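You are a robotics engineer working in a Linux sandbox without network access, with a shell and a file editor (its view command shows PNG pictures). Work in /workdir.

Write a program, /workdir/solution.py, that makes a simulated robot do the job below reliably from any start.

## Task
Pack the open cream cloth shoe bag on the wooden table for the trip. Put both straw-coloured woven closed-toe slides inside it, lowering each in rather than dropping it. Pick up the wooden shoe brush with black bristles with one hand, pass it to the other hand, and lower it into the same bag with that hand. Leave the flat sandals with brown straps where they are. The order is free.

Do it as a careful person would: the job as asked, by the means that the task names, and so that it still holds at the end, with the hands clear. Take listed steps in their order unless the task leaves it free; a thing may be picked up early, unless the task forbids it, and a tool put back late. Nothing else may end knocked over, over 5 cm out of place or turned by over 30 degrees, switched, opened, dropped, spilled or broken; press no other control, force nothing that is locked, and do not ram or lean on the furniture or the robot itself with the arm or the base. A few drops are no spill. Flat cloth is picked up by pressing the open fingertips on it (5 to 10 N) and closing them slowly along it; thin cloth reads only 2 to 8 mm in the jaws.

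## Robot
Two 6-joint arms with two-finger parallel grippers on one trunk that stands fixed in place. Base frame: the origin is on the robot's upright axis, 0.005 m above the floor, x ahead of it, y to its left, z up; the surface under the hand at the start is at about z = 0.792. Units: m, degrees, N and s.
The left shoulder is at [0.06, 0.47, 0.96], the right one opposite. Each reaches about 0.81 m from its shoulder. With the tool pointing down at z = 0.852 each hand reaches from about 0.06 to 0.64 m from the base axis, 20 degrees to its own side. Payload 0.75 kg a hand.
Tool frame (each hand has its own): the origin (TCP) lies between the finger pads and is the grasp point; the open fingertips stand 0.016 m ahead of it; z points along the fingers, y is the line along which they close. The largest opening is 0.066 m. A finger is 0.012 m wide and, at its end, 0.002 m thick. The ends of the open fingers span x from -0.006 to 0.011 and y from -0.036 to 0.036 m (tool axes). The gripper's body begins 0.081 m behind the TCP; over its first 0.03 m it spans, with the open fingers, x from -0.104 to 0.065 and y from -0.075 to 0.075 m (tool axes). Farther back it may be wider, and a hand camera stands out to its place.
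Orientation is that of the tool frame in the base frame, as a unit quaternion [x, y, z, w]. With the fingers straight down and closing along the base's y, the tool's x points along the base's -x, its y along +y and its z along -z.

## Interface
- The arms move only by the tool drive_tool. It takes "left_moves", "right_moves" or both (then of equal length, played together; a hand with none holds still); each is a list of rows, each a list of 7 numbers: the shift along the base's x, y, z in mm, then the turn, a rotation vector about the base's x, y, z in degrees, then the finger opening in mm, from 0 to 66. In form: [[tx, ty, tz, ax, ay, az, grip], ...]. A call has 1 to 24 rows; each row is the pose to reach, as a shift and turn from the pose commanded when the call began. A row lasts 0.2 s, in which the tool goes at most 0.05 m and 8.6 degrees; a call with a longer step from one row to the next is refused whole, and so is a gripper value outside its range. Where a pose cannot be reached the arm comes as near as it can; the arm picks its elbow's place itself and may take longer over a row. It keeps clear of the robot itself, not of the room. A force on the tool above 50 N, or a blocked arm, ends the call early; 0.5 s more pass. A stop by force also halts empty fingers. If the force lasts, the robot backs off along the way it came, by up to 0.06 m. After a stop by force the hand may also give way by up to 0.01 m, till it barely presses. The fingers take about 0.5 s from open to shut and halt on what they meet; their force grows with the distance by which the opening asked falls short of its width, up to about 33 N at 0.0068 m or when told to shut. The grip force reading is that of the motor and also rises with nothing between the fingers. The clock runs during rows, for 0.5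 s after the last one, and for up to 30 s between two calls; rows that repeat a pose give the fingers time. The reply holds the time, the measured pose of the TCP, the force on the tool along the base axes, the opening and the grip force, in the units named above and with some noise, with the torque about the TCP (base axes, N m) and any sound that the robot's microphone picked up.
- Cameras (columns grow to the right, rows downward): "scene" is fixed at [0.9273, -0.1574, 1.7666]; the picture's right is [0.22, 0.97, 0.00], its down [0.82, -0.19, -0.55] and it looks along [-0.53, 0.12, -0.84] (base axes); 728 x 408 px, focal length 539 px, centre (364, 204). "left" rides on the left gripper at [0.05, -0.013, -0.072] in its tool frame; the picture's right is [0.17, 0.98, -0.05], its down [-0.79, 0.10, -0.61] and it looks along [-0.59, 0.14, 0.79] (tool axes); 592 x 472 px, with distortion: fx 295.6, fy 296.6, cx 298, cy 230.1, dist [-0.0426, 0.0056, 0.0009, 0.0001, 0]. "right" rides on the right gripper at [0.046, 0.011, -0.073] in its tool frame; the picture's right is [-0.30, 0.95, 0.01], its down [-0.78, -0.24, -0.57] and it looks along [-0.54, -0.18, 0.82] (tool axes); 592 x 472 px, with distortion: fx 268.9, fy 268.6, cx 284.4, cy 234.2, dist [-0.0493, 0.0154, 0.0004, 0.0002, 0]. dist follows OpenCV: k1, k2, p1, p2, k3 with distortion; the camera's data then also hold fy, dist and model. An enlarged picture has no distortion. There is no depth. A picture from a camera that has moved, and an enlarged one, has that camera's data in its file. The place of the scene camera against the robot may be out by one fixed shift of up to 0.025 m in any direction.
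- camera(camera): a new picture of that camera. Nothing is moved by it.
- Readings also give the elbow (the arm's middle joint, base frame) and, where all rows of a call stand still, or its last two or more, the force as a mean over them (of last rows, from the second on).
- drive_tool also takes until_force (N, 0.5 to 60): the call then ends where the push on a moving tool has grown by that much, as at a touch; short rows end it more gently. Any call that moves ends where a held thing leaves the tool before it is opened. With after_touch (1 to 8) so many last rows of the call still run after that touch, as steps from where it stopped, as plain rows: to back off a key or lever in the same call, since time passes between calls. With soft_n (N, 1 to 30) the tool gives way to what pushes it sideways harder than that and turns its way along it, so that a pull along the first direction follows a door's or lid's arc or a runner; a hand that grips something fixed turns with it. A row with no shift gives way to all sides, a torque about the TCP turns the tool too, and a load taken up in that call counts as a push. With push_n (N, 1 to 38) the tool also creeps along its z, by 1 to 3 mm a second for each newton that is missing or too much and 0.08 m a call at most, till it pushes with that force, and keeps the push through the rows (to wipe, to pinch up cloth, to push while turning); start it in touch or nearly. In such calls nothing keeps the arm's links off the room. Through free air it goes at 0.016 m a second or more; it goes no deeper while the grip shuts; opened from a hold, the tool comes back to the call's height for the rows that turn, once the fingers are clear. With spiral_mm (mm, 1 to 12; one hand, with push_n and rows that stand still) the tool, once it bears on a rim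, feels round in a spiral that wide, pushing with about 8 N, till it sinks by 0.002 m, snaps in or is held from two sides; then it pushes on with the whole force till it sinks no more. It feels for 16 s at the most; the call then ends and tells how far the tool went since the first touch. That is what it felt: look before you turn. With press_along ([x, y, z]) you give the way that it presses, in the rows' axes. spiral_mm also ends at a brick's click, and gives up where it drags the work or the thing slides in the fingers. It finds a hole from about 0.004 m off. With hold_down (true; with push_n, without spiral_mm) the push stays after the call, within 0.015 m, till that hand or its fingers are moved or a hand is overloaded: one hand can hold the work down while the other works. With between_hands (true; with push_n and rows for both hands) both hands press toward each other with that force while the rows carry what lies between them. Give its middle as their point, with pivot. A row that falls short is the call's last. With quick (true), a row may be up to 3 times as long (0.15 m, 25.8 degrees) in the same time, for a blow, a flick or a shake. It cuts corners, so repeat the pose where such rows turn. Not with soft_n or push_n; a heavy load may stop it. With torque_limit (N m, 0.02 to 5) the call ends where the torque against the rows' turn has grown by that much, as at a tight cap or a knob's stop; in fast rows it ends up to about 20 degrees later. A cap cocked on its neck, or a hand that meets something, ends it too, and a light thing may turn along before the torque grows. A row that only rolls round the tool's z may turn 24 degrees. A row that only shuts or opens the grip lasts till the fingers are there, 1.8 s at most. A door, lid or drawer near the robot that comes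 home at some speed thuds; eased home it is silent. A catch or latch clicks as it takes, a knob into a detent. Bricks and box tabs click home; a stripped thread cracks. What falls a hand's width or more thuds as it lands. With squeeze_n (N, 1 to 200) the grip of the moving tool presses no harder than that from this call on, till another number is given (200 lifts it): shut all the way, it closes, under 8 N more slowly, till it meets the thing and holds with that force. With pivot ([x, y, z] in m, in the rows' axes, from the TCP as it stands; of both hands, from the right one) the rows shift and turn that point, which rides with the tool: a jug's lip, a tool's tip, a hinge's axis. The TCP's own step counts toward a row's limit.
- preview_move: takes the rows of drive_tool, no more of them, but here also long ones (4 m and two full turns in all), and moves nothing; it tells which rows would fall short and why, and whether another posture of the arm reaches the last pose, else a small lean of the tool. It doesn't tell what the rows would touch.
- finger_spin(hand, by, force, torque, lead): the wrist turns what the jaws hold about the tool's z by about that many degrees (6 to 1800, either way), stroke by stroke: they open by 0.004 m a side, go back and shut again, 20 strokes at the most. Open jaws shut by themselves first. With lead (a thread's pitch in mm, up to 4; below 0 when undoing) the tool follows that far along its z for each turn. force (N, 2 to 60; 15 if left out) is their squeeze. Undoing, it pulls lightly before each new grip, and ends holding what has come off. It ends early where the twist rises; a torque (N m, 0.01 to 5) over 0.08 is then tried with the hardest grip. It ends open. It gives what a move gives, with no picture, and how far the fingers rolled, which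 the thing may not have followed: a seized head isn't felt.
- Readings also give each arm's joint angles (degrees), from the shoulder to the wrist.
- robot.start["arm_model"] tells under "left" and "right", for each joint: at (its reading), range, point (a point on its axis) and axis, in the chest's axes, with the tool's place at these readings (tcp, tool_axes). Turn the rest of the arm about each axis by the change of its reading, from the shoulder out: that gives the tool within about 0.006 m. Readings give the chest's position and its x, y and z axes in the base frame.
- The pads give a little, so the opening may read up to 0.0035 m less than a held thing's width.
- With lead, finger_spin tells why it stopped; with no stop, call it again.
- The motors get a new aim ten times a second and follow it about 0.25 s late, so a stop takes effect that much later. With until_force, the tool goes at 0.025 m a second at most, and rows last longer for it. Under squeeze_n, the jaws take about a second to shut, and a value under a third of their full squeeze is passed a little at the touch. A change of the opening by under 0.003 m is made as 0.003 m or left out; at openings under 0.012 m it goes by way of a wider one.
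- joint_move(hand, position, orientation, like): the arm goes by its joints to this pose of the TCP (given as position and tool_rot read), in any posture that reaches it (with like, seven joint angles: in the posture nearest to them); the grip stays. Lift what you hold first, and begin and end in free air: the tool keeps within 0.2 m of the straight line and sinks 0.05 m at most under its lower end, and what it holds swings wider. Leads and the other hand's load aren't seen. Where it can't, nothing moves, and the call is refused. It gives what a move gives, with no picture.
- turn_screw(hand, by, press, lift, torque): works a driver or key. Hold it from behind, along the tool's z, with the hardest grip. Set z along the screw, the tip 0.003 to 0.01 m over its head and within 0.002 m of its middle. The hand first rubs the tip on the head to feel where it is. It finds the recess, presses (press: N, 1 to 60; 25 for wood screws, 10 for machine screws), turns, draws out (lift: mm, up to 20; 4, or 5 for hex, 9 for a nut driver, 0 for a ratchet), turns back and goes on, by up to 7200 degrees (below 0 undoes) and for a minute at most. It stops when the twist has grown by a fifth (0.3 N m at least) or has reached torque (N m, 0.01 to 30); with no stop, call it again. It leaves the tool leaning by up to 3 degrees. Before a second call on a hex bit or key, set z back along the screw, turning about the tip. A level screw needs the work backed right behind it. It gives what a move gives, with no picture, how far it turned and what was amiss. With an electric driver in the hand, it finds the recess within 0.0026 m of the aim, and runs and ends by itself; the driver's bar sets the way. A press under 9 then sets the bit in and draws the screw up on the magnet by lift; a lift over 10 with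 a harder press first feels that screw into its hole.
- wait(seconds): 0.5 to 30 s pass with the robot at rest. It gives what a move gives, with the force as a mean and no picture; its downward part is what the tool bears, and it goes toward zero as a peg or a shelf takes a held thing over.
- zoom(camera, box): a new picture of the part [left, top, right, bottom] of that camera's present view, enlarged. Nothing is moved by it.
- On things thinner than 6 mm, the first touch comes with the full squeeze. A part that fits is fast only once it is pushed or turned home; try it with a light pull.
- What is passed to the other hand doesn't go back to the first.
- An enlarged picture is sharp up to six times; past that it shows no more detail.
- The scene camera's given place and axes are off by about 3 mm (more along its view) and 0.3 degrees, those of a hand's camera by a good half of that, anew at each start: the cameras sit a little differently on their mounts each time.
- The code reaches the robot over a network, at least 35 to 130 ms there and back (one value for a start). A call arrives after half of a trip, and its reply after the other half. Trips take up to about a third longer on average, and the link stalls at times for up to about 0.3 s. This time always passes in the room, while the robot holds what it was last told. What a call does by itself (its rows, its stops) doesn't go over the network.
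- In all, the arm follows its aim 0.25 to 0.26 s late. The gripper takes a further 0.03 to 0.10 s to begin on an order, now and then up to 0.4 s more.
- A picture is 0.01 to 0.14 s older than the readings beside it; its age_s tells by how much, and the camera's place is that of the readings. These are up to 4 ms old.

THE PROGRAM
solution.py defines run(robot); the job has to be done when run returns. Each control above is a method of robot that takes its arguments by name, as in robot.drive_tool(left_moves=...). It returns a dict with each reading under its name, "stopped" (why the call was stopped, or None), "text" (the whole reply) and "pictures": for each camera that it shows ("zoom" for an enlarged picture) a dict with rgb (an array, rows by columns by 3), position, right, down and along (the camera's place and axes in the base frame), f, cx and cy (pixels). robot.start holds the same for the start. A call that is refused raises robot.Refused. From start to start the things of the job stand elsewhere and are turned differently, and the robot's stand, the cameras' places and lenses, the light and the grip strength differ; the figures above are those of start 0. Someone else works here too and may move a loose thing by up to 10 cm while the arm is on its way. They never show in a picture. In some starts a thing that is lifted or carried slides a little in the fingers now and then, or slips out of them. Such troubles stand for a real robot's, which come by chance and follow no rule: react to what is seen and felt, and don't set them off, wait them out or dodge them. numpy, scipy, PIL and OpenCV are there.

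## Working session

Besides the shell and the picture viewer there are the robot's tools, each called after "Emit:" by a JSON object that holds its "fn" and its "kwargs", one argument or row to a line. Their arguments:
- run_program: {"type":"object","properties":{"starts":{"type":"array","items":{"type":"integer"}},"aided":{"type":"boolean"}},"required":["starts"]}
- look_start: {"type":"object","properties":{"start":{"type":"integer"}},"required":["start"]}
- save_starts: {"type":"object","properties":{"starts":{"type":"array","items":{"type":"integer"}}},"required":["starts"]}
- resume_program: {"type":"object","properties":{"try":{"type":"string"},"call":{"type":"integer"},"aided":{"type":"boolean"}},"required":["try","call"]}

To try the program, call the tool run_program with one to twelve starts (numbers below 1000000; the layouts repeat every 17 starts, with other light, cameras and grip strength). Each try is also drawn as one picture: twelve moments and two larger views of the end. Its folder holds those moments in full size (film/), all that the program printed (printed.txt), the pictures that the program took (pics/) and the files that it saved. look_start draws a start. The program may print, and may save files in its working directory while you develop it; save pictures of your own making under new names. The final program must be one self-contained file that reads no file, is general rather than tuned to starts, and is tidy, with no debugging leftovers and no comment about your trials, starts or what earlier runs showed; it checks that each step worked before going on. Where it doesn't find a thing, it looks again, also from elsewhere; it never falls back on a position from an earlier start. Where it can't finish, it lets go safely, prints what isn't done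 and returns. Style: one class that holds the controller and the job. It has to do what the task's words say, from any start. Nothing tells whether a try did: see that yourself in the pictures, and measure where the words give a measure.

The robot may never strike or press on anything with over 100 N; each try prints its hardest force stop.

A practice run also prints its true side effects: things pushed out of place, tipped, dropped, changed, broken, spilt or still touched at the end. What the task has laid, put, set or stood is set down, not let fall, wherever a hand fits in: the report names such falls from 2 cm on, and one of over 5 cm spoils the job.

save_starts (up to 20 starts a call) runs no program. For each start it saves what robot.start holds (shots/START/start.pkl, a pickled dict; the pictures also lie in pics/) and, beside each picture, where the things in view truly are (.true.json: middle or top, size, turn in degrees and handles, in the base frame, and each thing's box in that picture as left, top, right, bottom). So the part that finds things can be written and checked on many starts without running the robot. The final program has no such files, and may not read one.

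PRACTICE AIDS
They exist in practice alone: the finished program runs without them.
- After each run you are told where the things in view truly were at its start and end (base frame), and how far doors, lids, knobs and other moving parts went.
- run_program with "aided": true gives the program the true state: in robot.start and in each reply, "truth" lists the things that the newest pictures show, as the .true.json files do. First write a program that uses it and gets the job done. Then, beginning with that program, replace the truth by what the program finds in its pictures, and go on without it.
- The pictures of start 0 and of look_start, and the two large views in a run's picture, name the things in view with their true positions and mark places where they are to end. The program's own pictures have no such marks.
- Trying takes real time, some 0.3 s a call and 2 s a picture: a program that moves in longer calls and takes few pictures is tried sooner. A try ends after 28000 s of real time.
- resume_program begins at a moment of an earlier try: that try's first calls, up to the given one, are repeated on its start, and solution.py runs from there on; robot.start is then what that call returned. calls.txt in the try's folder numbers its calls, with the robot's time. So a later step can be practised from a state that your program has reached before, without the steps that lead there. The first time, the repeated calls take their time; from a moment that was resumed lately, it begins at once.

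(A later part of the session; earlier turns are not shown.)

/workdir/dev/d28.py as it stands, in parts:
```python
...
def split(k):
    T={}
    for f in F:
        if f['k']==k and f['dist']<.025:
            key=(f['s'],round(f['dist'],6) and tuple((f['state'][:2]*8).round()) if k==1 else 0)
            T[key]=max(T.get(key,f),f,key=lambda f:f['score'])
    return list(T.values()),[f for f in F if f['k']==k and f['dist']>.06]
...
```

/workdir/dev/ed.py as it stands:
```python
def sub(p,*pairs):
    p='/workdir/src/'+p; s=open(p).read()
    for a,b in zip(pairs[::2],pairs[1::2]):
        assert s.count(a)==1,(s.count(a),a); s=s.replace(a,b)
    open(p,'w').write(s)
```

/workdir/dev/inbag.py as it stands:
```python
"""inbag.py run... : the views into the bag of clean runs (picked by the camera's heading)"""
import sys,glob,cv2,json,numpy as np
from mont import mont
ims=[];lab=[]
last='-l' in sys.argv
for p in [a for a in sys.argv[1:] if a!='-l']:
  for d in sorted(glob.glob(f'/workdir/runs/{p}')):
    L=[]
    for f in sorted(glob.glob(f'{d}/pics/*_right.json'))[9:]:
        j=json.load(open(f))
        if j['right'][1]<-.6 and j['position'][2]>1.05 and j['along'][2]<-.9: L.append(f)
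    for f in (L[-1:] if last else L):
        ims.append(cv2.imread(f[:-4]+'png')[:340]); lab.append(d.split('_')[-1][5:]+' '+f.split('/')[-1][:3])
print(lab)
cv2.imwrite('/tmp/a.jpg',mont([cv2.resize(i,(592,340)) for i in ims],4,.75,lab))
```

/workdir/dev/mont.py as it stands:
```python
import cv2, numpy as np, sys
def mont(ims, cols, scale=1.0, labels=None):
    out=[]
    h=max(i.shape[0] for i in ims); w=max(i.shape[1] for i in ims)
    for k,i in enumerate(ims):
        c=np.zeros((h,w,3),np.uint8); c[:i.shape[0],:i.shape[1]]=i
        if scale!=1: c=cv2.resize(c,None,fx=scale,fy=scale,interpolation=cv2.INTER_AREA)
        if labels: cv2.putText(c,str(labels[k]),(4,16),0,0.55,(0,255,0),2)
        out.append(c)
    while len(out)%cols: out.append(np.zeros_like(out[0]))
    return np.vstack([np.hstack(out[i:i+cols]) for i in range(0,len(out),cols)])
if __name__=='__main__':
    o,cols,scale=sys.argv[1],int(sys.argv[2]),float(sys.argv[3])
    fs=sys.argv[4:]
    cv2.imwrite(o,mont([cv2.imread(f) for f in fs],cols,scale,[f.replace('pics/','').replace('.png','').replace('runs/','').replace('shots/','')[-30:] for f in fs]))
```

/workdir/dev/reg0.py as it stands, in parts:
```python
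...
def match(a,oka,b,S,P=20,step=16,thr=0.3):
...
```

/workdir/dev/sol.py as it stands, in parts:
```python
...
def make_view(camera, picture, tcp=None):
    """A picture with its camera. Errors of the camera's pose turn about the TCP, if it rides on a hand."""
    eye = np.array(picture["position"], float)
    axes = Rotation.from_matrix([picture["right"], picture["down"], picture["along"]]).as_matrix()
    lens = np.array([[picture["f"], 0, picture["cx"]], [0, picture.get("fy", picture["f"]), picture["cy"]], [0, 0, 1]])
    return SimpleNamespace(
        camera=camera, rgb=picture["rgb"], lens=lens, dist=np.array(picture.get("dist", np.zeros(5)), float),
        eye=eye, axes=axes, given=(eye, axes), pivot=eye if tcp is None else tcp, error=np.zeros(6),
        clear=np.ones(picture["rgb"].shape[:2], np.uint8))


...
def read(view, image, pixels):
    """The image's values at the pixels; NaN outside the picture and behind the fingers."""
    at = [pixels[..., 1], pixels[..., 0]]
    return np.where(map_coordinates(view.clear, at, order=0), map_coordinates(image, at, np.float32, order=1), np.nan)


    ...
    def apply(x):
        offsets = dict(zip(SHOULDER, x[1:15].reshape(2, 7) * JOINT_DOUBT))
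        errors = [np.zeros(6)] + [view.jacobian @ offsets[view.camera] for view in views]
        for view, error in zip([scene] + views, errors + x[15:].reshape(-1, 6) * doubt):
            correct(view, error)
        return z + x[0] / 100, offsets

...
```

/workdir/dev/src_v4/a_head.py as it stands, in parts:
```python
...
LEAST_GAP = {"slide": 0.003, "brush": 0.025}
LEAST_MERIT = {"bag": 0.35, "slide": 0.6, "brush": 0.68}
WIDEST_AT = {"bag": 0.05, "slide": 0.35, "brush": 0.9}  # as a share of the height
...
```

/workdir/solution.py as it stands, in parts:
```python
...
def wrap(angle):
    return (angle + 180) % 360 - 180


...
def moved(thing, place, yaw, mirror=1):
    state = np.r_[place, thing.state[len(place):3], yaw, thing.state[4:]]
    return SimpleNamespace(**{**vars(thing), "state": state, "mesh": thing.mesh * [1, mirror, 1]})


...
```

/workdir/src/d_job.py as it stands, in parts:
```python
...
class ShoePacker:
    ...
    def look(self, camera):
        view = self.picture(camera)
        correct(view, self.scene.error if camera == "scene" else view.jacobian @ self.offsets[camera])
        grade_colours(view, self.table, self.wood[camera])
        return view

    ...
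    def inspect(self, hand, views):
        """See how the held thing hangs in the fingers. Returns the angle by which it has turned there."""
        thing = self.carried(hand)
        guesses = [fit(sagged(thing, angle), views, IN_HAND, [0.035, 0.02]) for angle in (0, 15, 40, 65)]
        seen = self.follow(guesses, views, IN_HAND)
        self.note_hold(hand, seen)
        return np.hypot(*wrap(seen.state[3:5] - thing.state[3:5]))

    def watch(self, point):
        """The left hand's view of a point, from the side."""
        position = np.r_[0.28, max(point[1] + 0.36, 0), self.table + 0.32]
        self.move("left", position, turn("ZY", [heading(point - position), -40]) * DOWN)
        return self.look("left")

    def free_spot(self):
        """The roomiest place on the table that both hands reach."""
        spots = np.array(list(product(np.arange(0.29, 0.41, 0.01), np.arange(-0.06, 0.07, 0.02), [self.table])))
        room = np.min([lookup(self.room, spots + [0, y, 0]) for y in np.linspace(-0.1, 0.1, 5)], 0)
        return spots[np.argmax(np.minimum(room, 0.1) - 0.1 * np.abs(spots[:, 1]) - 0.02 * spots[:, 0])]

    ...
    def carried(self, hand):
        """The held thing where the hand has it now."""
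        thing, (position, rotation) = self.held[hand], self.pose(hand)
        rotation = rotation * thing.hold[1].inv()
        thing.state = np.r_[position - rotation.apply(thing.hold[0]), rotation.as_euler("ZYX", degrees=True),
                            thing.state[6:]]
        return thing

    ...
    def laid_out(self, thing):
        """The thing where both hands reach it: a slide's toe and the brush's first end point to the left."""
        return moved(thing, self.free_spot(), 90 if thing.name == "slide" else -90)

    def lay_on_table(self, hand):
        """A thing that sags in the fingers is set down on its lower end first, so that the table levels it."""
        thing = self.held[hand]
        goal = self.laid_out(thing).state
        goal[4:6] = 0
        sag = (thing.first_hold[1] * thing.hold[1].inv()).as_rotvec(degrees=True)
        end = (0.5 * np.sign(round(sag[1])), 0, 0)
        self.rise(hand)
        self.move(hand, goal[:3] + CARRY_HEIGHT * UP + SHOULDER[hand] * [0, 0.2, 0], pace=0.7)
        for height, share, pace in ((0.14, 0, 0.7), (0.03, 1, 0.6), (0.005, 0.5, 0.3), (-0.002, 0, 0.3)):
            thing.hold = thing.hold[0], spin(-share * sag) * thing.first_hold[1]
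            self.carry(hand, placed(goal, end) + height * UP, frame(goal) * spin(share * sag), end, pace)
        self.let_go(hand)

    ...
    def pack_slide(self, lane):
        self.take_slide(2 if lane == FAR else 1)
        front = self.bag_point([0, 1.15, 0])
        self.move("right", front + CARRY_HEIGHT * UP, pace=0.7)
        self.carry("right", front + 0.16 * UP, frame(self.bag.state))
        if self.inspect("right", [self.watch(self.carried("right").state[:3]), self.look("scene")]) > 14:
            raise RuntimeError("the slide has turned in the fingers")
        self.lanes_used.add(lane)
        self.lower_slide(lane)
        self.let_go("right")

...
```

Emit:
{"fn": "resume_program", "kwargs": {
  "try": "036_start302",
  "call": 149,
  "aided": true
}}

```text
start 302: the program ran to its end; ended at 638 s after 123 calls; force stops 0; side effects: none; picture: runs/038_start302/film.png
truly, at the start (base frame, m): left woven slide middle [0.286, -0.295, 0.734], turned -94.0 degrees; shoe bag middle [0.532, -0.128, 0.738]; right woven slide middle [0.263, -0.006, 0.734], turned -95.0 degrees; shoe brush middle [0.417, 0.255, 0.726], turned 3.0 degrees; lid middle [0.622, 0.353, 0.79], turned -163.0 degrees
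truly, at the end (base frame, m): left woven slide middle [0.57, -0.214, 0.734], turned 86.0 degrees; shoe bag middle [0.532, -0.13, 0.737]; right woven slide middle [0.49, -0.21, 0.734], turned 86.0 degrees; shoe brush middle [0.542, -0.291, 0.746], turned 173.0 degrees; shampoo bottle middle [0.521, 0.439, 0.797], turned -170.0 degrees; left sandal plait middle [0.462, -0.437, 0.718], its own corners [[0.454, -0.491, 0.717], [0.47, -0.491, 0.717], [0.47, -0.438, 0.717], [0.454, -0.438, 0.717]], 77% lying open; left sandal inner strap middle [0.523, -0.486, 0.729], its own corners [[0.565, -0.487, 0.727], [0.564, -0.479, 0.727], [0.484, -0.485, 0.716], [0.485, -0.493, 0.716]], 100% lying open; left braided sandal middle [0.501, -0.466, 0.718], turned 0.0 degrees; left sandal outer strap middle [0.525, -0.455, 0.719], its own corners [[0.563, -0.476, 0.727], [0.566, -0.468, 0.727], [0.486, -0.433, 0.716], [0.483, -0.441, 0.716]], 100% lying open; right sandal plait middle [0.453, -0.612, 0.718], its own corners [[0.467, -0.559, 0.717], [0.452, -0.557, 0.717], [0.445, -0.61, 0.717], [0.461, -0.612, 0.717]], 75% lying open; right sandal inner strap middle [0.519, -0.57, 0.729], its own corners [[0.559, -0.582, 0.727], [0.561, -0.574, 0.727], [0.482, -0.559, 0.716], [0.481, -0.567, 0.716]], 100% lying open; right braided sandal middle [0.495, -0.587, 0.718], turned -7.0 degrees; lid middle [0.622, 0.353, 0.79], turned -163.0 degrees
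truly, parts that move: wash case lid turns from 0 (shut) to 110 (open) degrees: -0 at the start, -0 to -0 on the way, -0 at the end; shampoo bottle flip lid turns from 0 (shut) to 150 (open) degrees: -0 at the start, -0 to -0 on the way, -0 at the end
turned 33.82243251193576
```

```bash
cd /workdir/dev && python3 tr.py 038_start302 0 24 m | cut -c1-200; python3 - <<'E'
import glob,cv2
from mont import mont
fs=sorted(glob.glob('/workdir/runs/038_start302/pics/*_scene.png'))
print([f[-13:] for f in fs])
fs=[f for f in fs if int(f[-13:-10])>0][:7]
cv2.imwrite('/tmp/a.jpg',mont([cv2.imread(f)[20:330,150:560] for f in fs],4,1,[f[-13:] for f in fs]))
E
```

```text
#1 cam l left w[0.571 -0.214 0.734]86/0 right [0.314 -0.199 0.881]83/36 shoe b[0.417 0.255 0.726]3/0 
inspect right . 
follow -> slide[0.309 -0.218 0.859 82 34 10] s0.81 -> 33.82243251193576 
clear_hands 
#3 l t 380.9 [0.2566 0.4178 1.0392] F [10.5 -0.7 4.1] gap 0.066 q [16 -30 0 122 -2 87 2] 
lay_on_table right 
#4 r t 383.3 [0.2865 -0.0917 0.9098] F [-6.7 -14.4 -5.1] gap 0.0043 q [62 15 0 101 -7 54 -15] 
carry right [0.29  0.119 0.847] . . 0.7 
#5 r t 385.1 [0.3124 -0.023 0.8874] F [-8.4 -17.1 -3.3] gap 0.0043 q [62 29 0 82 -5 59 -18] -> slide[0.291 -0.002 0.845 90 0 0] s0.81 
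#6 cam s right [0.288 -0.003 0.862]86/38 
carry right [0.29  0.119 0.737] . . 0.6 
#7 r t 386.9 [0.3113 0.0193 0.8515] F [-8.3 -19.6 -1.9] gap 0.0043 q [65 39 0 72 -6 59 -16] -> slide[0.284 0.019 0.807 86 34 10] s0.81 
#8 cam s right [0.287 0.039 0.826]86/38 
carry right [0.29  0.119 0.712] . . 0.3 
#9 r t 389.7 [0.3132 -0.0107 0.7992] F [2.8 1.5 7.9] gap 0.0043 q [63 39 0 83 -7 48 -15] -> slide[0.29 -0.0 0.754 86 17 5] s0.81 
#10 cam s right [0.289 0.009 0.778]88/28 
carry right [0.29  0.119 0.705] . . 0.3 
#11 r t 392.1 [0.3092 -0.0203 0.7514] F [-2.9 -4.5 15.0] gap 0.0042 q [63 43 0 87 -7 40 -16] -> slide[0.289 0.0 0.709 90 0 0] s0.81 
#12 cam s right [0.285 0.001 0.739]89/9 
let_go right 
#13 r t 393.7 [0.3087 -0.0203 0.7456] F [1.2 3.1 6.3] gap 0.0241 q [63 44 0 87 -7 40 -16] 
#14 r t 396.5 [0.2957 -0.0262 0.8303] F [0.1 -1.1 -9.2] gap 0.0241 q [64 32 0 88 -6 49 -16] 
#15 r t 398.4 [0.2989 -0.0188 0.9123] F [-0.3 -1.0 -9.7] gap 0.0241 q [64 27 0 81 -5 62 -18] 
#16 r t 402.4 [0.2206 -0.2362 1.0435] F [7.2 11.5 3.4] gap 0.066 q [58 -14 0 108 -3 86 51] 
#17 r t 404.9 [0.259 -0.4228 1.0414] F [10.8 3.6 4.1] gap 0.066 q [14 -30 0 121 0 88 7] 
clear_hands 
clear_hands 
clear_hands 
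slide_packed -1 
#18 r t 410.3 [0.359 -0.2703 1.0224] F [-8.8 -8.5 -3.6] gap 0.066 q [47 -7 0 109 -25 69 -75] 
#19 r t 413.1 [0.3881 -0.226 1.018] F [-7.5 -11.3 -3.6] gap 0.066 q [52 2 0 103 -35 68 -102] 
#20 cam r right [0.281 0.002 0.734]88/0 
#21 r t 418.8 [0.289 -0.3757 1.038] F [10.0 5.9 3.1] gap 0.066 q [28 -26 0 120 -7 79 -14] 
#22 r t 421.6 [0.2585 -0.4177 1.043] F [9.1 3.3 3.5] gap 0.066 q [16 -31 0 122 -1 87 7] 
colour_in_bag . . . . 0.9 50 -> 0.20054558 
colour_in_bag . . . . 0.3 70 -> 0.48162863 
clear_hands 
slide_packed 1 -> False 
pack_slide 1 
take_slide 1 
search slide 1 
#24 l t 424.2 [0.217 0.2435 1.0194] F [-5.7 10.0 -4.2] gap 0.066 q [56 -13 0 112 0 84 41] 
['183_scene.png', '187_scene.png', '189_scene.png', '191_scene.png', '193_scene.png', '205_scene.png', '216_scene.png', '234_scene.png', '252_scene.png', '263_scene.png']
```

View /tmp/a.jpg

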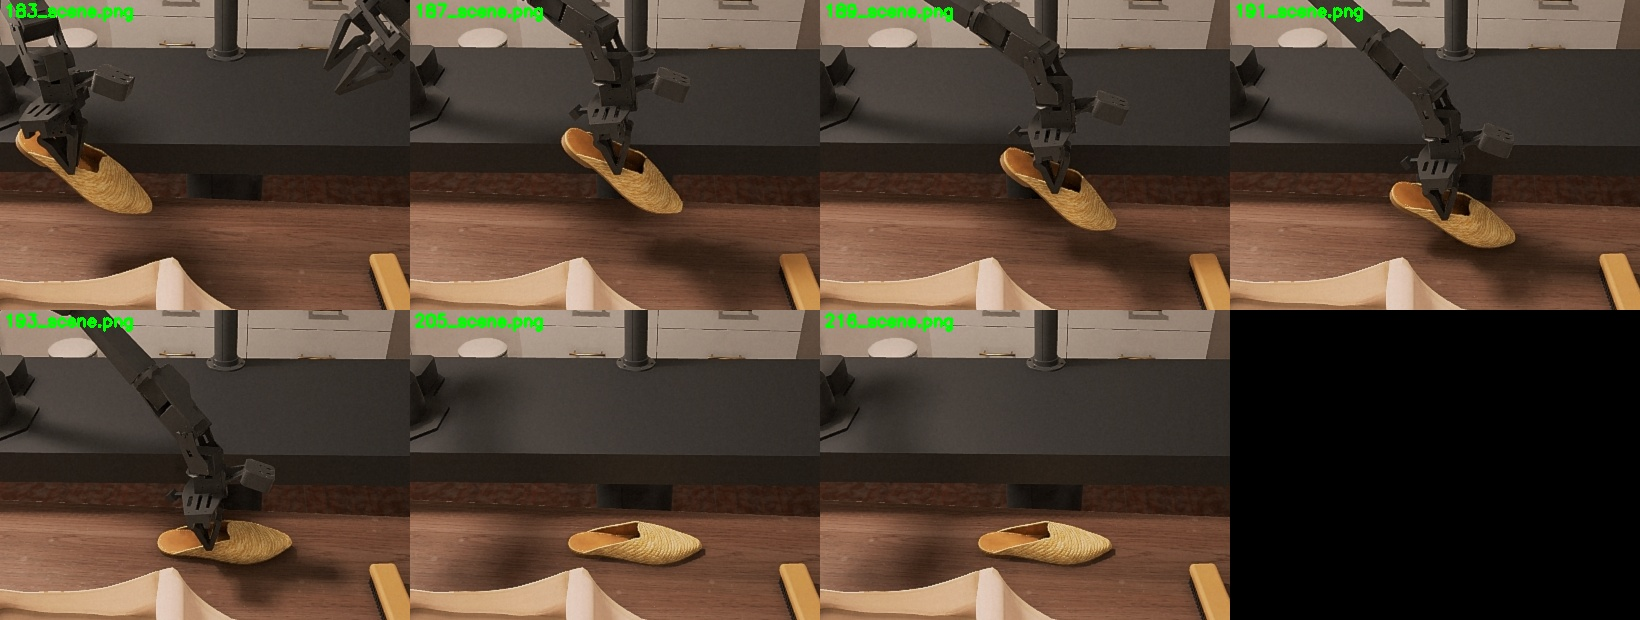

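```bash
cd /workdir/dev && cat > sg.py <<'E'
import re,glob,numpy as np
from scipy.spatial.transform import Rotation as R
n=0
for f in sorted(glob.glob('/workdir/runs/03[0-5]_*/trace.txt')):
    L=open(f).read().split('\n'); on=0; o=[]; T=None
    for l in L:
        if l.startswith('lower_slide'): on=1; o=[]
        if on and ' camera ' in l: T=eval(l[l.index('} [')+2:])
        m=re.match(r'  -> slide(\[[^\]]*\])',l)
        if on and m and T:
            s=np.array(eval(m[1])); r=R.from_euler('ZYX',s[3:6],degrees=True); c=s[:3]+r.apply([0,0,.55*s[8]])
            t=min(T,key=lambda t:np.linalg.norm(t[1]-c)); o.append((round(t[3]-np.degrees(np.arccos(r.apply([0,0,1])[2]))),round(1000*(t[1][2]-c[2]))))
        if on and l.startswith(('let_go','clear')):
            on=0
            if o:
                n+=1
                if max(abs(a) for a,b in o[:2])>5 or max(abs(b) for a,b in o[:2])>10: print(f.split('/')[3],o)
print(n)
E
python3 sg.py; grep -c "not in the" ../runs/0[23]*/printed.txt | grep -v ":0" | wc -l; ls -d ../runs/0[23]* | wc -l
```

```text
034_start143 [(1, -6), (-7, -5), (-7, -6), (1, -8), (1, -4)]
034_start148 [(5, -11), (4, -11), (4, -12), (2, -10), (-2, -12)]
34
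16
130
```

```bash
cd /workdir/dev && python3 - <<'E'
from ed import sub
sub('d_job.py',
'''"""See how the held thing hangs in the fingers. Returns the angle by which it has turned there."""''','''"""See how the held thing hangs in the fingers."""''',
'''        return np.hypot(*wrap(seen.state[3:5] - thing.state[3:5]))
''','''        if np.hypot(*wrap(seen.state[3:5] - thing.state[3:5])) > MOST_SAG[thing.name]:
            raise RuntimeError(f"the {thing.name} has turned in the fingers")
''',
'''        if self.inspect("right", [self.watch(self.carried("right").state[:3]), self.look("scene")]) > 14:
            raise RuntimeError("the slide has turned in the fingers")
''','''        self.inspect("right", [self.watch(self.carried("right").state[:3]), self.look("scene")])
''',
'''        return moved(thing, self.free_spot(), 90 if thing.name == "slide" else -90)
''','''        thing = moved(thing, self.free_spot(), 90 if thing.name == "slide" else -90)
        thing.state[4:6] = 0
        return thing
''','''        goal[4:6] = 0
''','')
sub('a_head.py','''LEAST_MERIT =''','''MOST_SAG = {"slide": 14, "brush": 20}
LEAST_MERIT =''')
E
python3 inbag.py '036_*' '037_*' '038_*' -l; cd .. && sh dev/build.sh && awk 'length>120' solution.py; rm -rf dev/src_v5 && cp -r src dev/src_v5 && cp solution.py dev/solution_v5_clean.py
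```

```text
['300 268', '301 233', '302 302', '303 264', '304 234', '305 283', '306 263', '307 231', '308 251', '301 233', '302 255', '305 261', '302 308']
```

View /tmp/a.jpg

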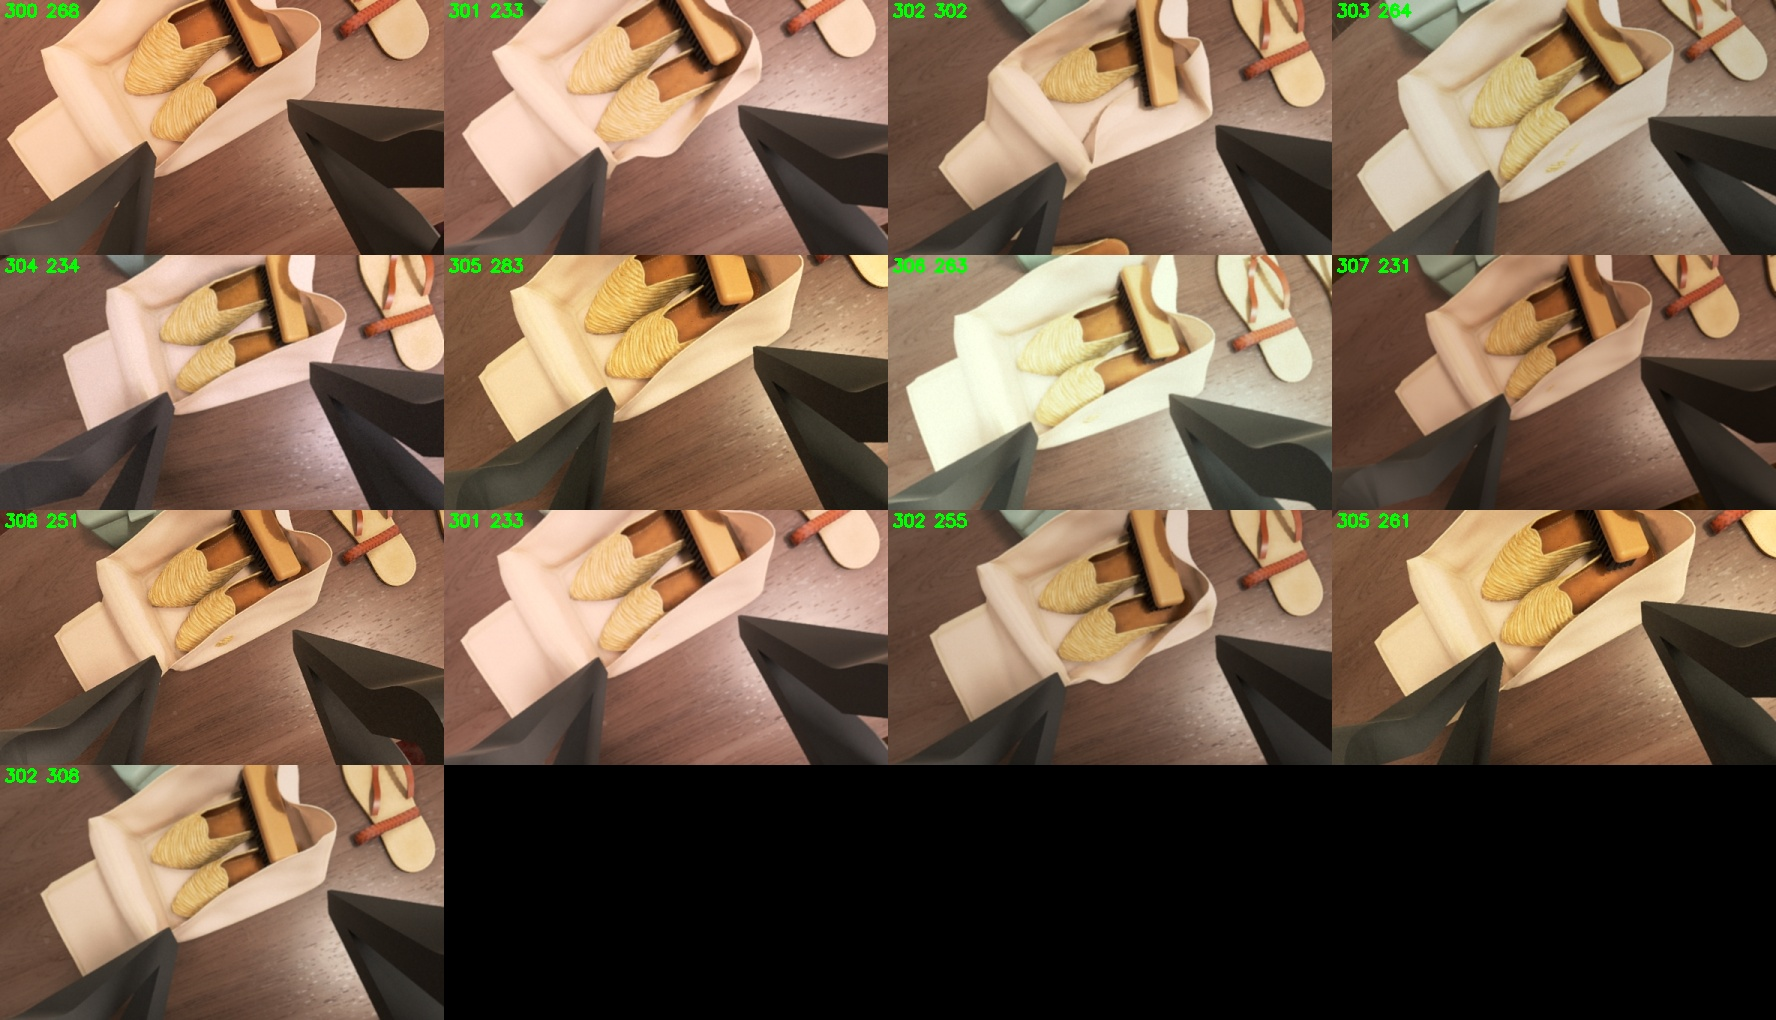

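```bash
cd /workdir/dev && python3 - <<'E'
import glob,cv2
from mont import mont
fs=[sorted(glob.glob(f'/workdir/runs/{r}/film/*.png'))[i] for r in('036_start301','037_start302','035_start157') for i in(0,-1)]
cv2.imwrite('/tmp/a.jpg',mont([cv2.resize(cv2.imread(f),(728,408))[140:] for f in fs],2,1.1,[f[14:26] for f in fs]))
E
```

```text
(no output)
```

View /tmp/a.jpg

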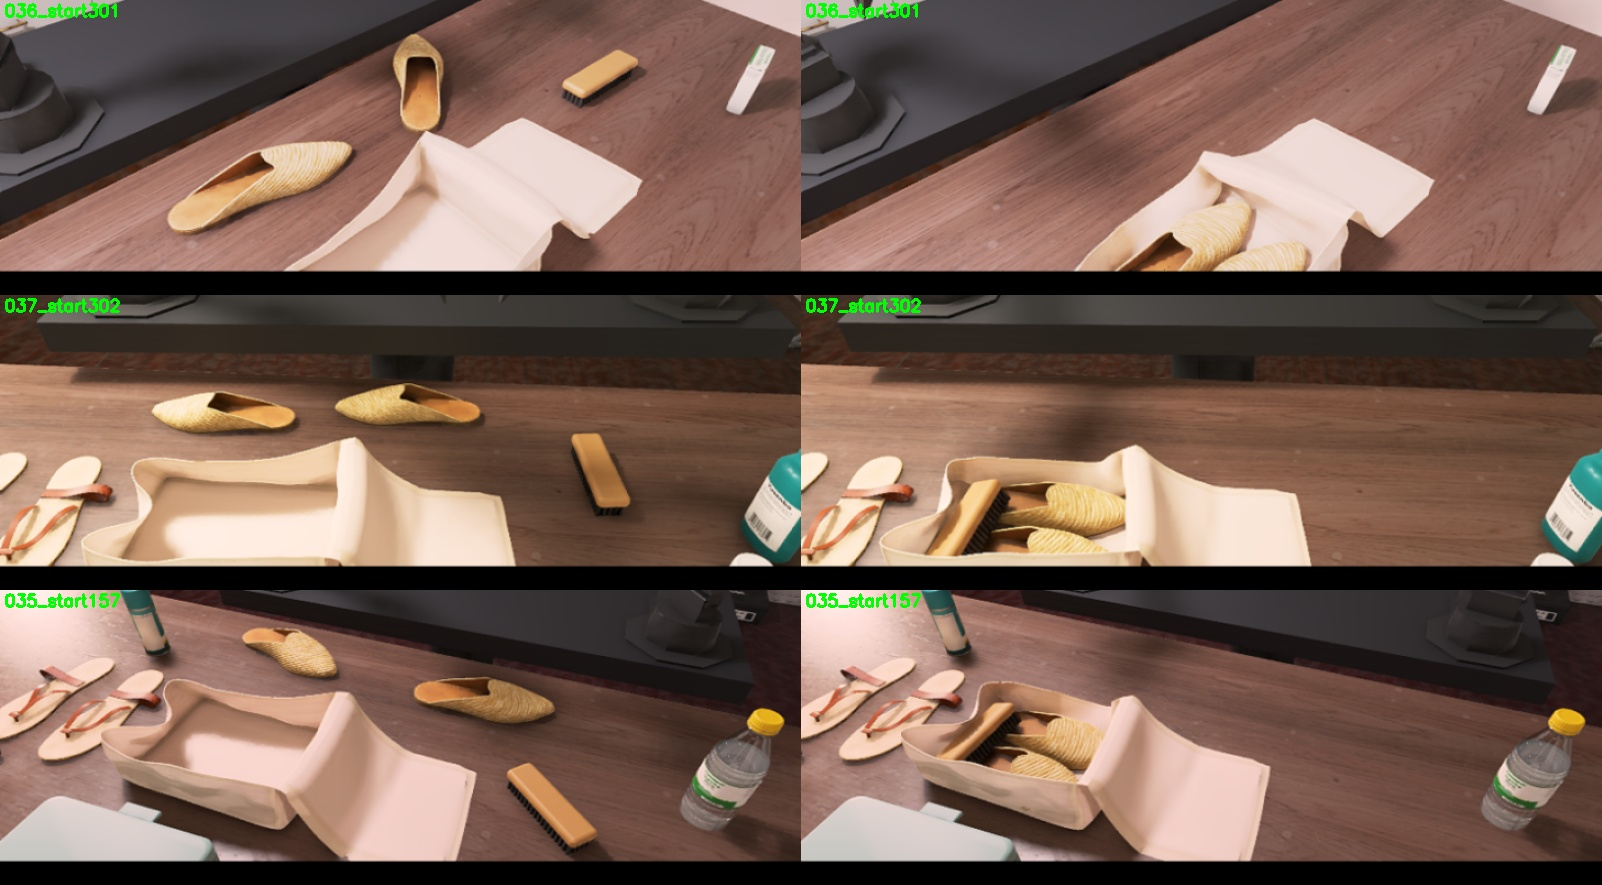

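Emit:
{"fn": "run_program", "kwargs": {
  "starts": [309,310,311,312,313,314,315,316,319]
}}

```text
start 309: the program ran to its end; ended at 599 s after 268 calls; force stops 0; side effects: none; picture: runs/039_start309/film.png
truly, at the start (base frame, m): left woven slide middle [0.353, -0.303, 0.828], turned -118.0 degrees; shoe bag middle [0.658, -0.066, 0.83]; right woven slide middle [0.415, 0.229, 0.828], turned 101.0 degrees; shoe brush middle [0.693, 0.325, 0.816], turned 43.0 degrees
truly, at the end (base frame, m): left woven slide middle [0.707, -0.166, 0.828], turned 87.0 degrees; shoe bag middle [0.652, -0.066, 0.825]; right woven slide middle [0.604, -0.166, 0.829], turned 88.0 degrees; shoe brush middle [0.673, -0.259, 0.84], turned 0.0 degrees
truly, parts that move: wash case lid turns from 0 (shut) to 110 (open) degrees: -0 at the start, -0 to -0 on the way, -0 at the end

start 310: the program ran to its end; ended at 671 s after 310 calls; force stops 7, the hardest at 50 N; side effects: none; picture: runs/039_start310/film.png
truly, at the start (base frame, m): left woven slide middle [0.361, -0.293, 0.836], turned 75.0 degrees; shoe bag middle [0.67, -0.12, 0.841]; right woven slide middle [0.386, 0.129, 0.836], turned 97.0 degrees; shoe brush middle [0.61, 0.278, 0.827], turned -133.0 degrees; lid middle [0.529, 0.497, 1.029], turned 43.0 degrees
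truly, at the end (base frame, m): left woven slide middle [0.723, -0.225, 0.844], turned 87.0 degrees; shoe bag middle [0.677, -0.14, 0.809]; right woven slide middle [0.627, -0.216, 0.839], turned 87.0 degrees; shoe brush middle [0.687, -0.309, 0.853], turned -12.0 degrees; lid middle [0.529, 0.497, 1.029], turned 43.0 degrees; lid middle [0.443, -0.572, 0.958], turned -112.0 degrees; deodorant can middle [0.443, -0.572, 0.887], turned -112.0 degrees; water bottle middle [0.529, 0.497, 0.918], turned 43.0 degrees
truly, parts that move: wash case lid turns from 0 (shut) to 110 (open) degrees: -0 at the start, -0 to -0 on the way, -0 at the end
While packing the second slide: the right arm stopped in row 11 (right hand): the force on the tool passed its limit at 50 N (the readings are from after the stop); the commanded pose is now the measured one
While packing the second slide: the right arm stopped in row 6 (right hand): the force on the tool passed its limit at 50 N (the readings are from after the stop); the commanded pose is now the measured one
While packing the second slide: the right arm stopped in row 8 (right hand): the force on the tool passed its limit at 50 N (the readings are from after the stop); the commanded pose is now the measured one
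While packing the brush: the brush is not in the left hand
While packing the brush: the brush has turned in the fingers

start 311: the program ran to its end; ended at 475 s after 200 calls; force stops 0; side effects: none; picture: runs/039_start311/film.png
truly, at the start (base frame, m): left woven slide middle [0.341, -0.243, 0.844], turned -106.0 degrees; shoe bag middle [0.647, -0.193, 0.85]; right woven slide middle [0.397, 0.11, 0.844], turned 43.0 degrees; shoe brush middle [0.627, 0.229, 0.837], turned -66.0 degrees
truly, at the end (base frame, m): left woven slide middle [0.691, -0.304, 0.845], turned 86.0 degrees; shoe bag middle [0.646, -0.194, 0.85]; right woven slide middle [0.594, -0.298, 0.845], turned 85.0 degrees; shoe brush middle [0.658, -0.387, 0.863], turned 164.0 degrees
truly, parts that move: wash case lid turns from 0 (shut) to 110 (open) degrees: -0 at the start, -0 to -0 on the way, -0 at the end

start 312: the program ran to its end; ended at 526 s after 236 calls; force stops 0; side effects: none; picture: runs/039_start312/film.png
truly, at the start (base frame, m): left woven slide middle [0.388, -0.499, 0.844], turned 82.0 degrees; shoe bag middle [0.659, -0.367, 0.85]; right woven slide middle [0.319, -0.122, 0.844], turned 81.0 degrees; shoe brush middle [0.533, 0.053, 0.834], turned 166.0 degrees; travel bottle cap middle [0.388, -0.752, 0.922], turned -12.0 degrees; travel bottle middle [0.388, -0.752, 0.87], turned -12.0 degrees
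truly, at the end (base frame, m): left woven slide middle [0.613, -0.475, 0.845], turned 87.0 degrees; shoe bag middle [0.659, -0.368, 0.848]; right woven slide middle [0.709, -0.474, 0.845], turned 89.0 degrees; shoe brush middle [0.657, -0.573, 0.855], turned 3.0 degrees; travel bottle cap middle [0.388, -0.752, 0.922], turned -12.0 degrees
truly, parts that move: wash case lid turns from 0 (shut) to 110 (open) degrees: -0 at the start, -0 to -0 on the way, -0 at the end
While packing the brush: the brush is no longer where it was
While packing the brush: the brush is no longer where it was

start 313: the program ran to its end; ended at 513 s after 233 calls; force stops 0; side effects: none; picture: runs/039_start313/film.png
truly, at the start (base frame, m): left woven slide middle [0.33, -0.062, 0.75], turned 173.0 degrees; shoe bag middle [0.578, -0.029, 0.752]; right woven slide middle [0.229, 0.146, 0.75], turned 94.0 degrees; shoe brush middle [0.454, 0.355, 0.738], turned -63.0 degrees; lid middle [0.619, 0.426, 0.857], turned 109.0 degrees; travel bottle cap middle [0.548, 0.549, 0.817], turned -166.0 degrees; deodorant can middle [0.619, 0.426, 0.793], turned 109.0 degrees; travel bottle middle [0.548, 0.549, 0.769], turned -166.0 degrees
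truly, at the end (base frame, m): left woven slide middle [0.621, -0.12, 0.751], turned 90.0 degrees; shoe bag middle [0.573, -0.036, 0.748]; right woven slide middle [0.535, -0.124, 0.755], turned 92.0 degrees; shoe brush middle [0.604, -0.205, 0.764], turned 178.0 degrees; travel bottle cap middle [0.548, 0.549, 0.817], turned -166.0 degrees; lid middle [0.619, 0.426, 0.857], turned 109.0 degrees; travel bottle middle [0.548, 0.549, 0.769], turned -166.0 degrees; left sandal plait middle [0.527, -0.351, 0.732], its own corners [[0.523, -0.407, 0.73], [0.539, -0.406, 0.73], [0.535, -0.351, 0.73], [0.519, -0.352, 0.73]], 77% lying open; right sandal plait middle [0.529, -0.532, 0.732], its own corners [[0.54, -0.476, 0.73], [0.524, -0.475, 0.73], [0.521, -0.53, 0.73], [0.537, -0.531, 0.73]], 75% lying open; deodorant can middle [0.619, 0.426, 0.793], turned 109.0 degrees
truly, parts that move: wash case lid turns from 0 (shut) to 110 (open) degrees: -0 at the start, -0 to -0 on the way, -0 at the end

start 314: the program ran to its end; ended at 498 s after 205 calls; force stops 0; side effects: none; picture: runs/039_start314/film.png
truly, at the start (base frame, m): left woven slide middle [0.431, -0.422, 0.837], turned -78.0 degrees; shoe bag middle [0.724, -0.155, 0.841]; right woven slide middle [0.44, -0.124, 0.837], turned -103.0 degrees; shoe brush middle [0.597, 0.23, 0.827], turned 59.0 degrees
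truly, at the end (base frame, m): left woven slide middle [0.789, -0.253, 0.837], turned 94.0 degrees; shoe bag middle [0.722, -0.156, 0.841]; right woven slide middle [0.679, -0.26, 0.837], turned 97.0 degrees; shoe brush middle [0.762, -0.346, 0.85], turned 178.0 degrees; lid middle [0.535, -0.642, 1.03], turned -130.0 degrees; trinket box lid middle [0.607, 0.481, 0.889], turned 159.0 degrees; water bottle middle [0.535, -0.642, 0.919], turned -130.0 degrees
truly, parts that move: wash case lid turns from 0 (shut) to 110 (open) degrees: -0 at the start, -0 to -0 on the way, -0 at the end

start 315: the program ran to its end; ended at 609 s after 267 calls; force stops 0; side effects: none; picture: runs/039_start315/film.png
truly, at the start (base frame, m): left woven slide middle [0.45, -0.285, 0.821], turned 5.0 degrees; shoe bag middle [0.695, -0.122, 0.825]; right woven slide middle [0.444, 0.172, 0.821], turned -79.0 degrees; shoe brush middle [0.657, 0.212, 0.809], turned 26.0 degrees
truly, at the end (base frame, m): left woven slide middle [0.755, -0.21, 0.821], turned 98.0 degrees; shoe bag middle [0.692, -0.122, 0.824]; right woven slide middle [0.657, -0.22, 0.821], turned 93.0 degrees; shoe brush middle [0.73, -0.308, 0.832], turned 3.0 degrees
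truly, parts that move: wash case lid turns from 0 (shut) to 110 (open) degrees: -0 at the start, -0 to -0 on the way, -0 at the end

start 316: the program ran to its end; ended at 589 s after 265 calls; force stops 0; side effects: none; picture: runs/039_start316/film.png
truly, at the start (base frame, m): left woven slide middle [0.33, -0.329, 0.763], turned 93.0 degrees; shoe bag middle [0.596, -0.085, 0.768]; right woven slide middle [0.335, 0.225, 0.763], turned -99.0 degrees; shoe brush middle [0.542, 0.28, 0.754], turned 79.0 degrees
truly, at the end (base frame, m): left woven slide middle [0.627, -0.177, 0.763], turned 87.0 degrees; shoe bag middle [0.597, -0.088, 0.768]; right woven slide middle [0.544, -0.175, 0.767], turned 90.0 degrees; shoe brush middle [0.605, -0.255, 0.778], turned -8.0 degrees; box of gauze pads middle [0.329, -0.618, 0.786], turned -177.0 degrees; left sandal plait middle [0.516, -0.403, 0.748], its own corners [[0.507, -0.459, 0.746], [0.523, -0.459, 0.746], [0.524, -0.404, 0.746], [0.508, -0.404, 0.746]], 77% lying open; face water bottle cap middle [0.665, 0.415, 0.896], turned 34.0 degrees; right sandal plait middle [0.502, -0.584, 0.748], its own corners [[0.518, -0.529, 0.746], [0.502, -0.527, 0.746], [0.494, -0.581, 0.746], [0.51, -0.584, 0.746]], 75% lying open
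truly, parts that move: wash case lid turns from 0 (shut) to 110 (open) degrees: -0 at the start, -0 to -0 on the way, -0 at the end; parcel scale tare button slides from 0 (shut) to 2 (open) mm: -0 at the start, -0 to -0 on the way, -0 at the end

start 319: the program ran to its end; ended at 474 s after 202 calls; force stops 0; side effects: none; picture: runs/039_start319/film.png
truly, at the start (base frame, m): left woven slide middle [0.286, -0.295, 0.734], turned -94.0 degrees; shoe bag middle [0.532, -0.128, 0.738]; right woven slide middle [0.263, -0.006, 0.734], turned -95.0 degrees; shoe brush middle [0.417, 0.255, 0.726], turned 3.0 degrees; left sandal plait middle [0.462, -0.437, 0.718], its own corners [[0.454, -0.491, 0.717], [0.47, -0.491, 0.717], [0.47, -0.438, 0.717], [0.454, -0.438, 0.717]], 77% lying open; shampoo bottle flip lid middle [0.521, 0.439, 0.892], turned to -0.0 degrees (shut 0.0, open 150.0); left sandal outer strap middle [0.525, -0.455, 0.719], its own corners [[0.563, -0.476, 0.727], [0.566, -0.468, 0.727], [0.486, -0.433, 0.716], [0.483, -0.441, 0.716]], 100% lying open; left sandal inner strap middle [0.523, -0.486, 0.729], its own corners [[0.565, -0.487, 0.727], [0.564, -0.479, 0.727], [0.484, -0.485, 0.716], [0.485, -0.493, 0.716]], 100% lying open; left braided sandal middle [0.501, -0.466, 0.718], turned 0.0 degrees; wash case lid middle [0.734, -0.228, 0.793], turned to -0.0 degrees (shut 0.0, open 110.0); lid middle [0.622, 0.353, 0.79], turned -163.0 degrees; shampoo bottle middle [0.521, 0.439, 0.797], turned -170.0 degrees
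truly, at the end (base frame, m): left woven slide middle [0.567, -0.219, 0.734], turned 87.0 degrees; shoe bag middle [0.531, -0.13, 0.737]; right woven slide middle [0.489, -0.215, 0.734], turned 86.0 degrees; shoe brush middle [0.542, -0.295, 0.747], turned 171.0 degrees; shampoo bottle flip lid middle [0.521, 0.439, 0.892], turned to -0.0 degrees (shut 0.0, open 150.0); shampoo bottle middle [0.521, 0.439, 0.797], turned -170.0 degrees; left sandal plait middle [0.462, -0.437, 0.718], its own corners [[0.454, -0.491, 0.717], [0.47, -0.491, 0.717], [0.47, -0.438, 0.717], [0.454, -0.438, 0.717]], 77% lying open; left sandal inner strap middle [0.523, -0.486, 0.729], its own corners [[0.565, -0.487, 0.727], [0.564, -0.479, 0.727], [0.484, -0.485, 0.716], [0.485, -0.493, 0.716]], 100% lying open; left braided sandal middle [0.501, -0.466, 0.718], turned 0.0 degrees; left sandal outer strap middle [0.525, -0.455, 0.719], its own corners [[0.563, -0.476, 0.727], [0.566, -0.468, 0.727], [0.486, -0.433, 0.716], [0.483, -0.441, 0.716]], 100% lying open; right sandal plait middle [0.453, -0.612, 0.718], its own corners [[0.467, -0.559, 0.717], [0.452, -0.557, 0.717], [0.445, -0.61, 0.717], [0.461, -0.612, 0.717]], 75% lying open; right sandal inner strap middle [0.519, -0.57, 0.729], its own corners [[0.559, -0.582, 0.727], [0.561, -0.574, 0.727], [0.482, -0.559, 0.716], [0.481, -0.567, 0.716]], 100% lying open; right sandal outer strap middle [0.515, -0.602, 0.729], its own corners [[0.56, -0.593, 0.727], [0.557, -0.585, 0.727], [0.474, -0.61, 0.716], [0.476, -0.618, 0.716]], 100% lying open; right braided sandal middle [0.495, -0.587, 0.718], turned -7.0 degrees
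truly, parts that move: shampoo bottle flip lid turns from 0 (shut) to 150 (open) degrees: -0 at the start, -0 to -0 on the way, -0 at the end; wash case lid turns from 0 (shut) to 110 (open) degrees: -0 at the start, -0 to -0 on the way, -0 at the end
```

```bash
cd /workdir/dev && python3 inbag.py '039_start310' && cp /tmp/a.jpg /tmp/b.jpg && python3 inbag.py '039_*' -l && python3 -c "
import cv2,numpy as np
cv2.imwrite('/tmp/a.jpg',np.vstack([cv2.imread('/tmp/a.jpg'),cv2.imread('/tmp/b.jpg')]))"; sed -n 105,215p ../runs/039_start310/calls.txt | sed 's/ s drive_tool//; s/ s camera/c/' | tr '\n' ';'
```

```text
['310 065', '310 118', '310 211', '310 347']
['309 302', '310 347', '311 232', '312 268', '313 266', '314 238', '315 302', '316 299', '319 234']
105 243.6c;106 245.8;107 245.9c;108 249.1;109 249.2c;110 258.9;111 263.5;112 263.6c;113 265.2;114 265.2c;115 266.7;116 266.8c;117 268.2;118 269.6;119 270.9;120 272.3;121 274.0;122 276.4;123 278.9;124 281.4;125 284.1;126 285.8;127 287.9;128 290.7;129 293.9;130 295.9;131 298.3;132 299.6;133 301.0;134 302.5;135 305.1;136 306.9;137 311.1;138 313.4;139 315.8;140 315.9c;141 318.1;142 318.1c;143 321.1;144 323.5;145 323.6c;146 325.8;147 325.8c;148 328.8;149 328.9c;150 338.9;151 342.9;152 343.0c;153 344.6;154 344.7c;155 346.1;156 346.2c;157 347.6;158 349.0;159 350.4;160 351.9;161 355.0;162 358.0;163 359.4;164 363.1;165 363.1c;166 363.2c;167 367.5;168 370.3;169 372.7;170 374.9;171 376.8;172 378.2;173 380.8;174 382.8;175 387.3;176 389.7;177 393.3;178 398.7;179 401.4;180 401.5c;181 406.9;182 409.7;183 409.7c;184 412.2;185 412.3c;186 414.5;187 414.6c;188 417.5;189 419.9;190 420.0c;191 422.2;192 422.2c;193 425.2;194 425.4c;195 434.4;196 438.2;197 438.4c;198 439.8;199 439.9c;200 441.3;201 441.4c;202 442.9;203 444.2;204 445.6;205 447.0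;206 449.5;207 450.9;208 453.4;209 454.8;210 458.8;211 461.1;212 463.5;213 463.6c;214 466.0;215 466.1c;
```

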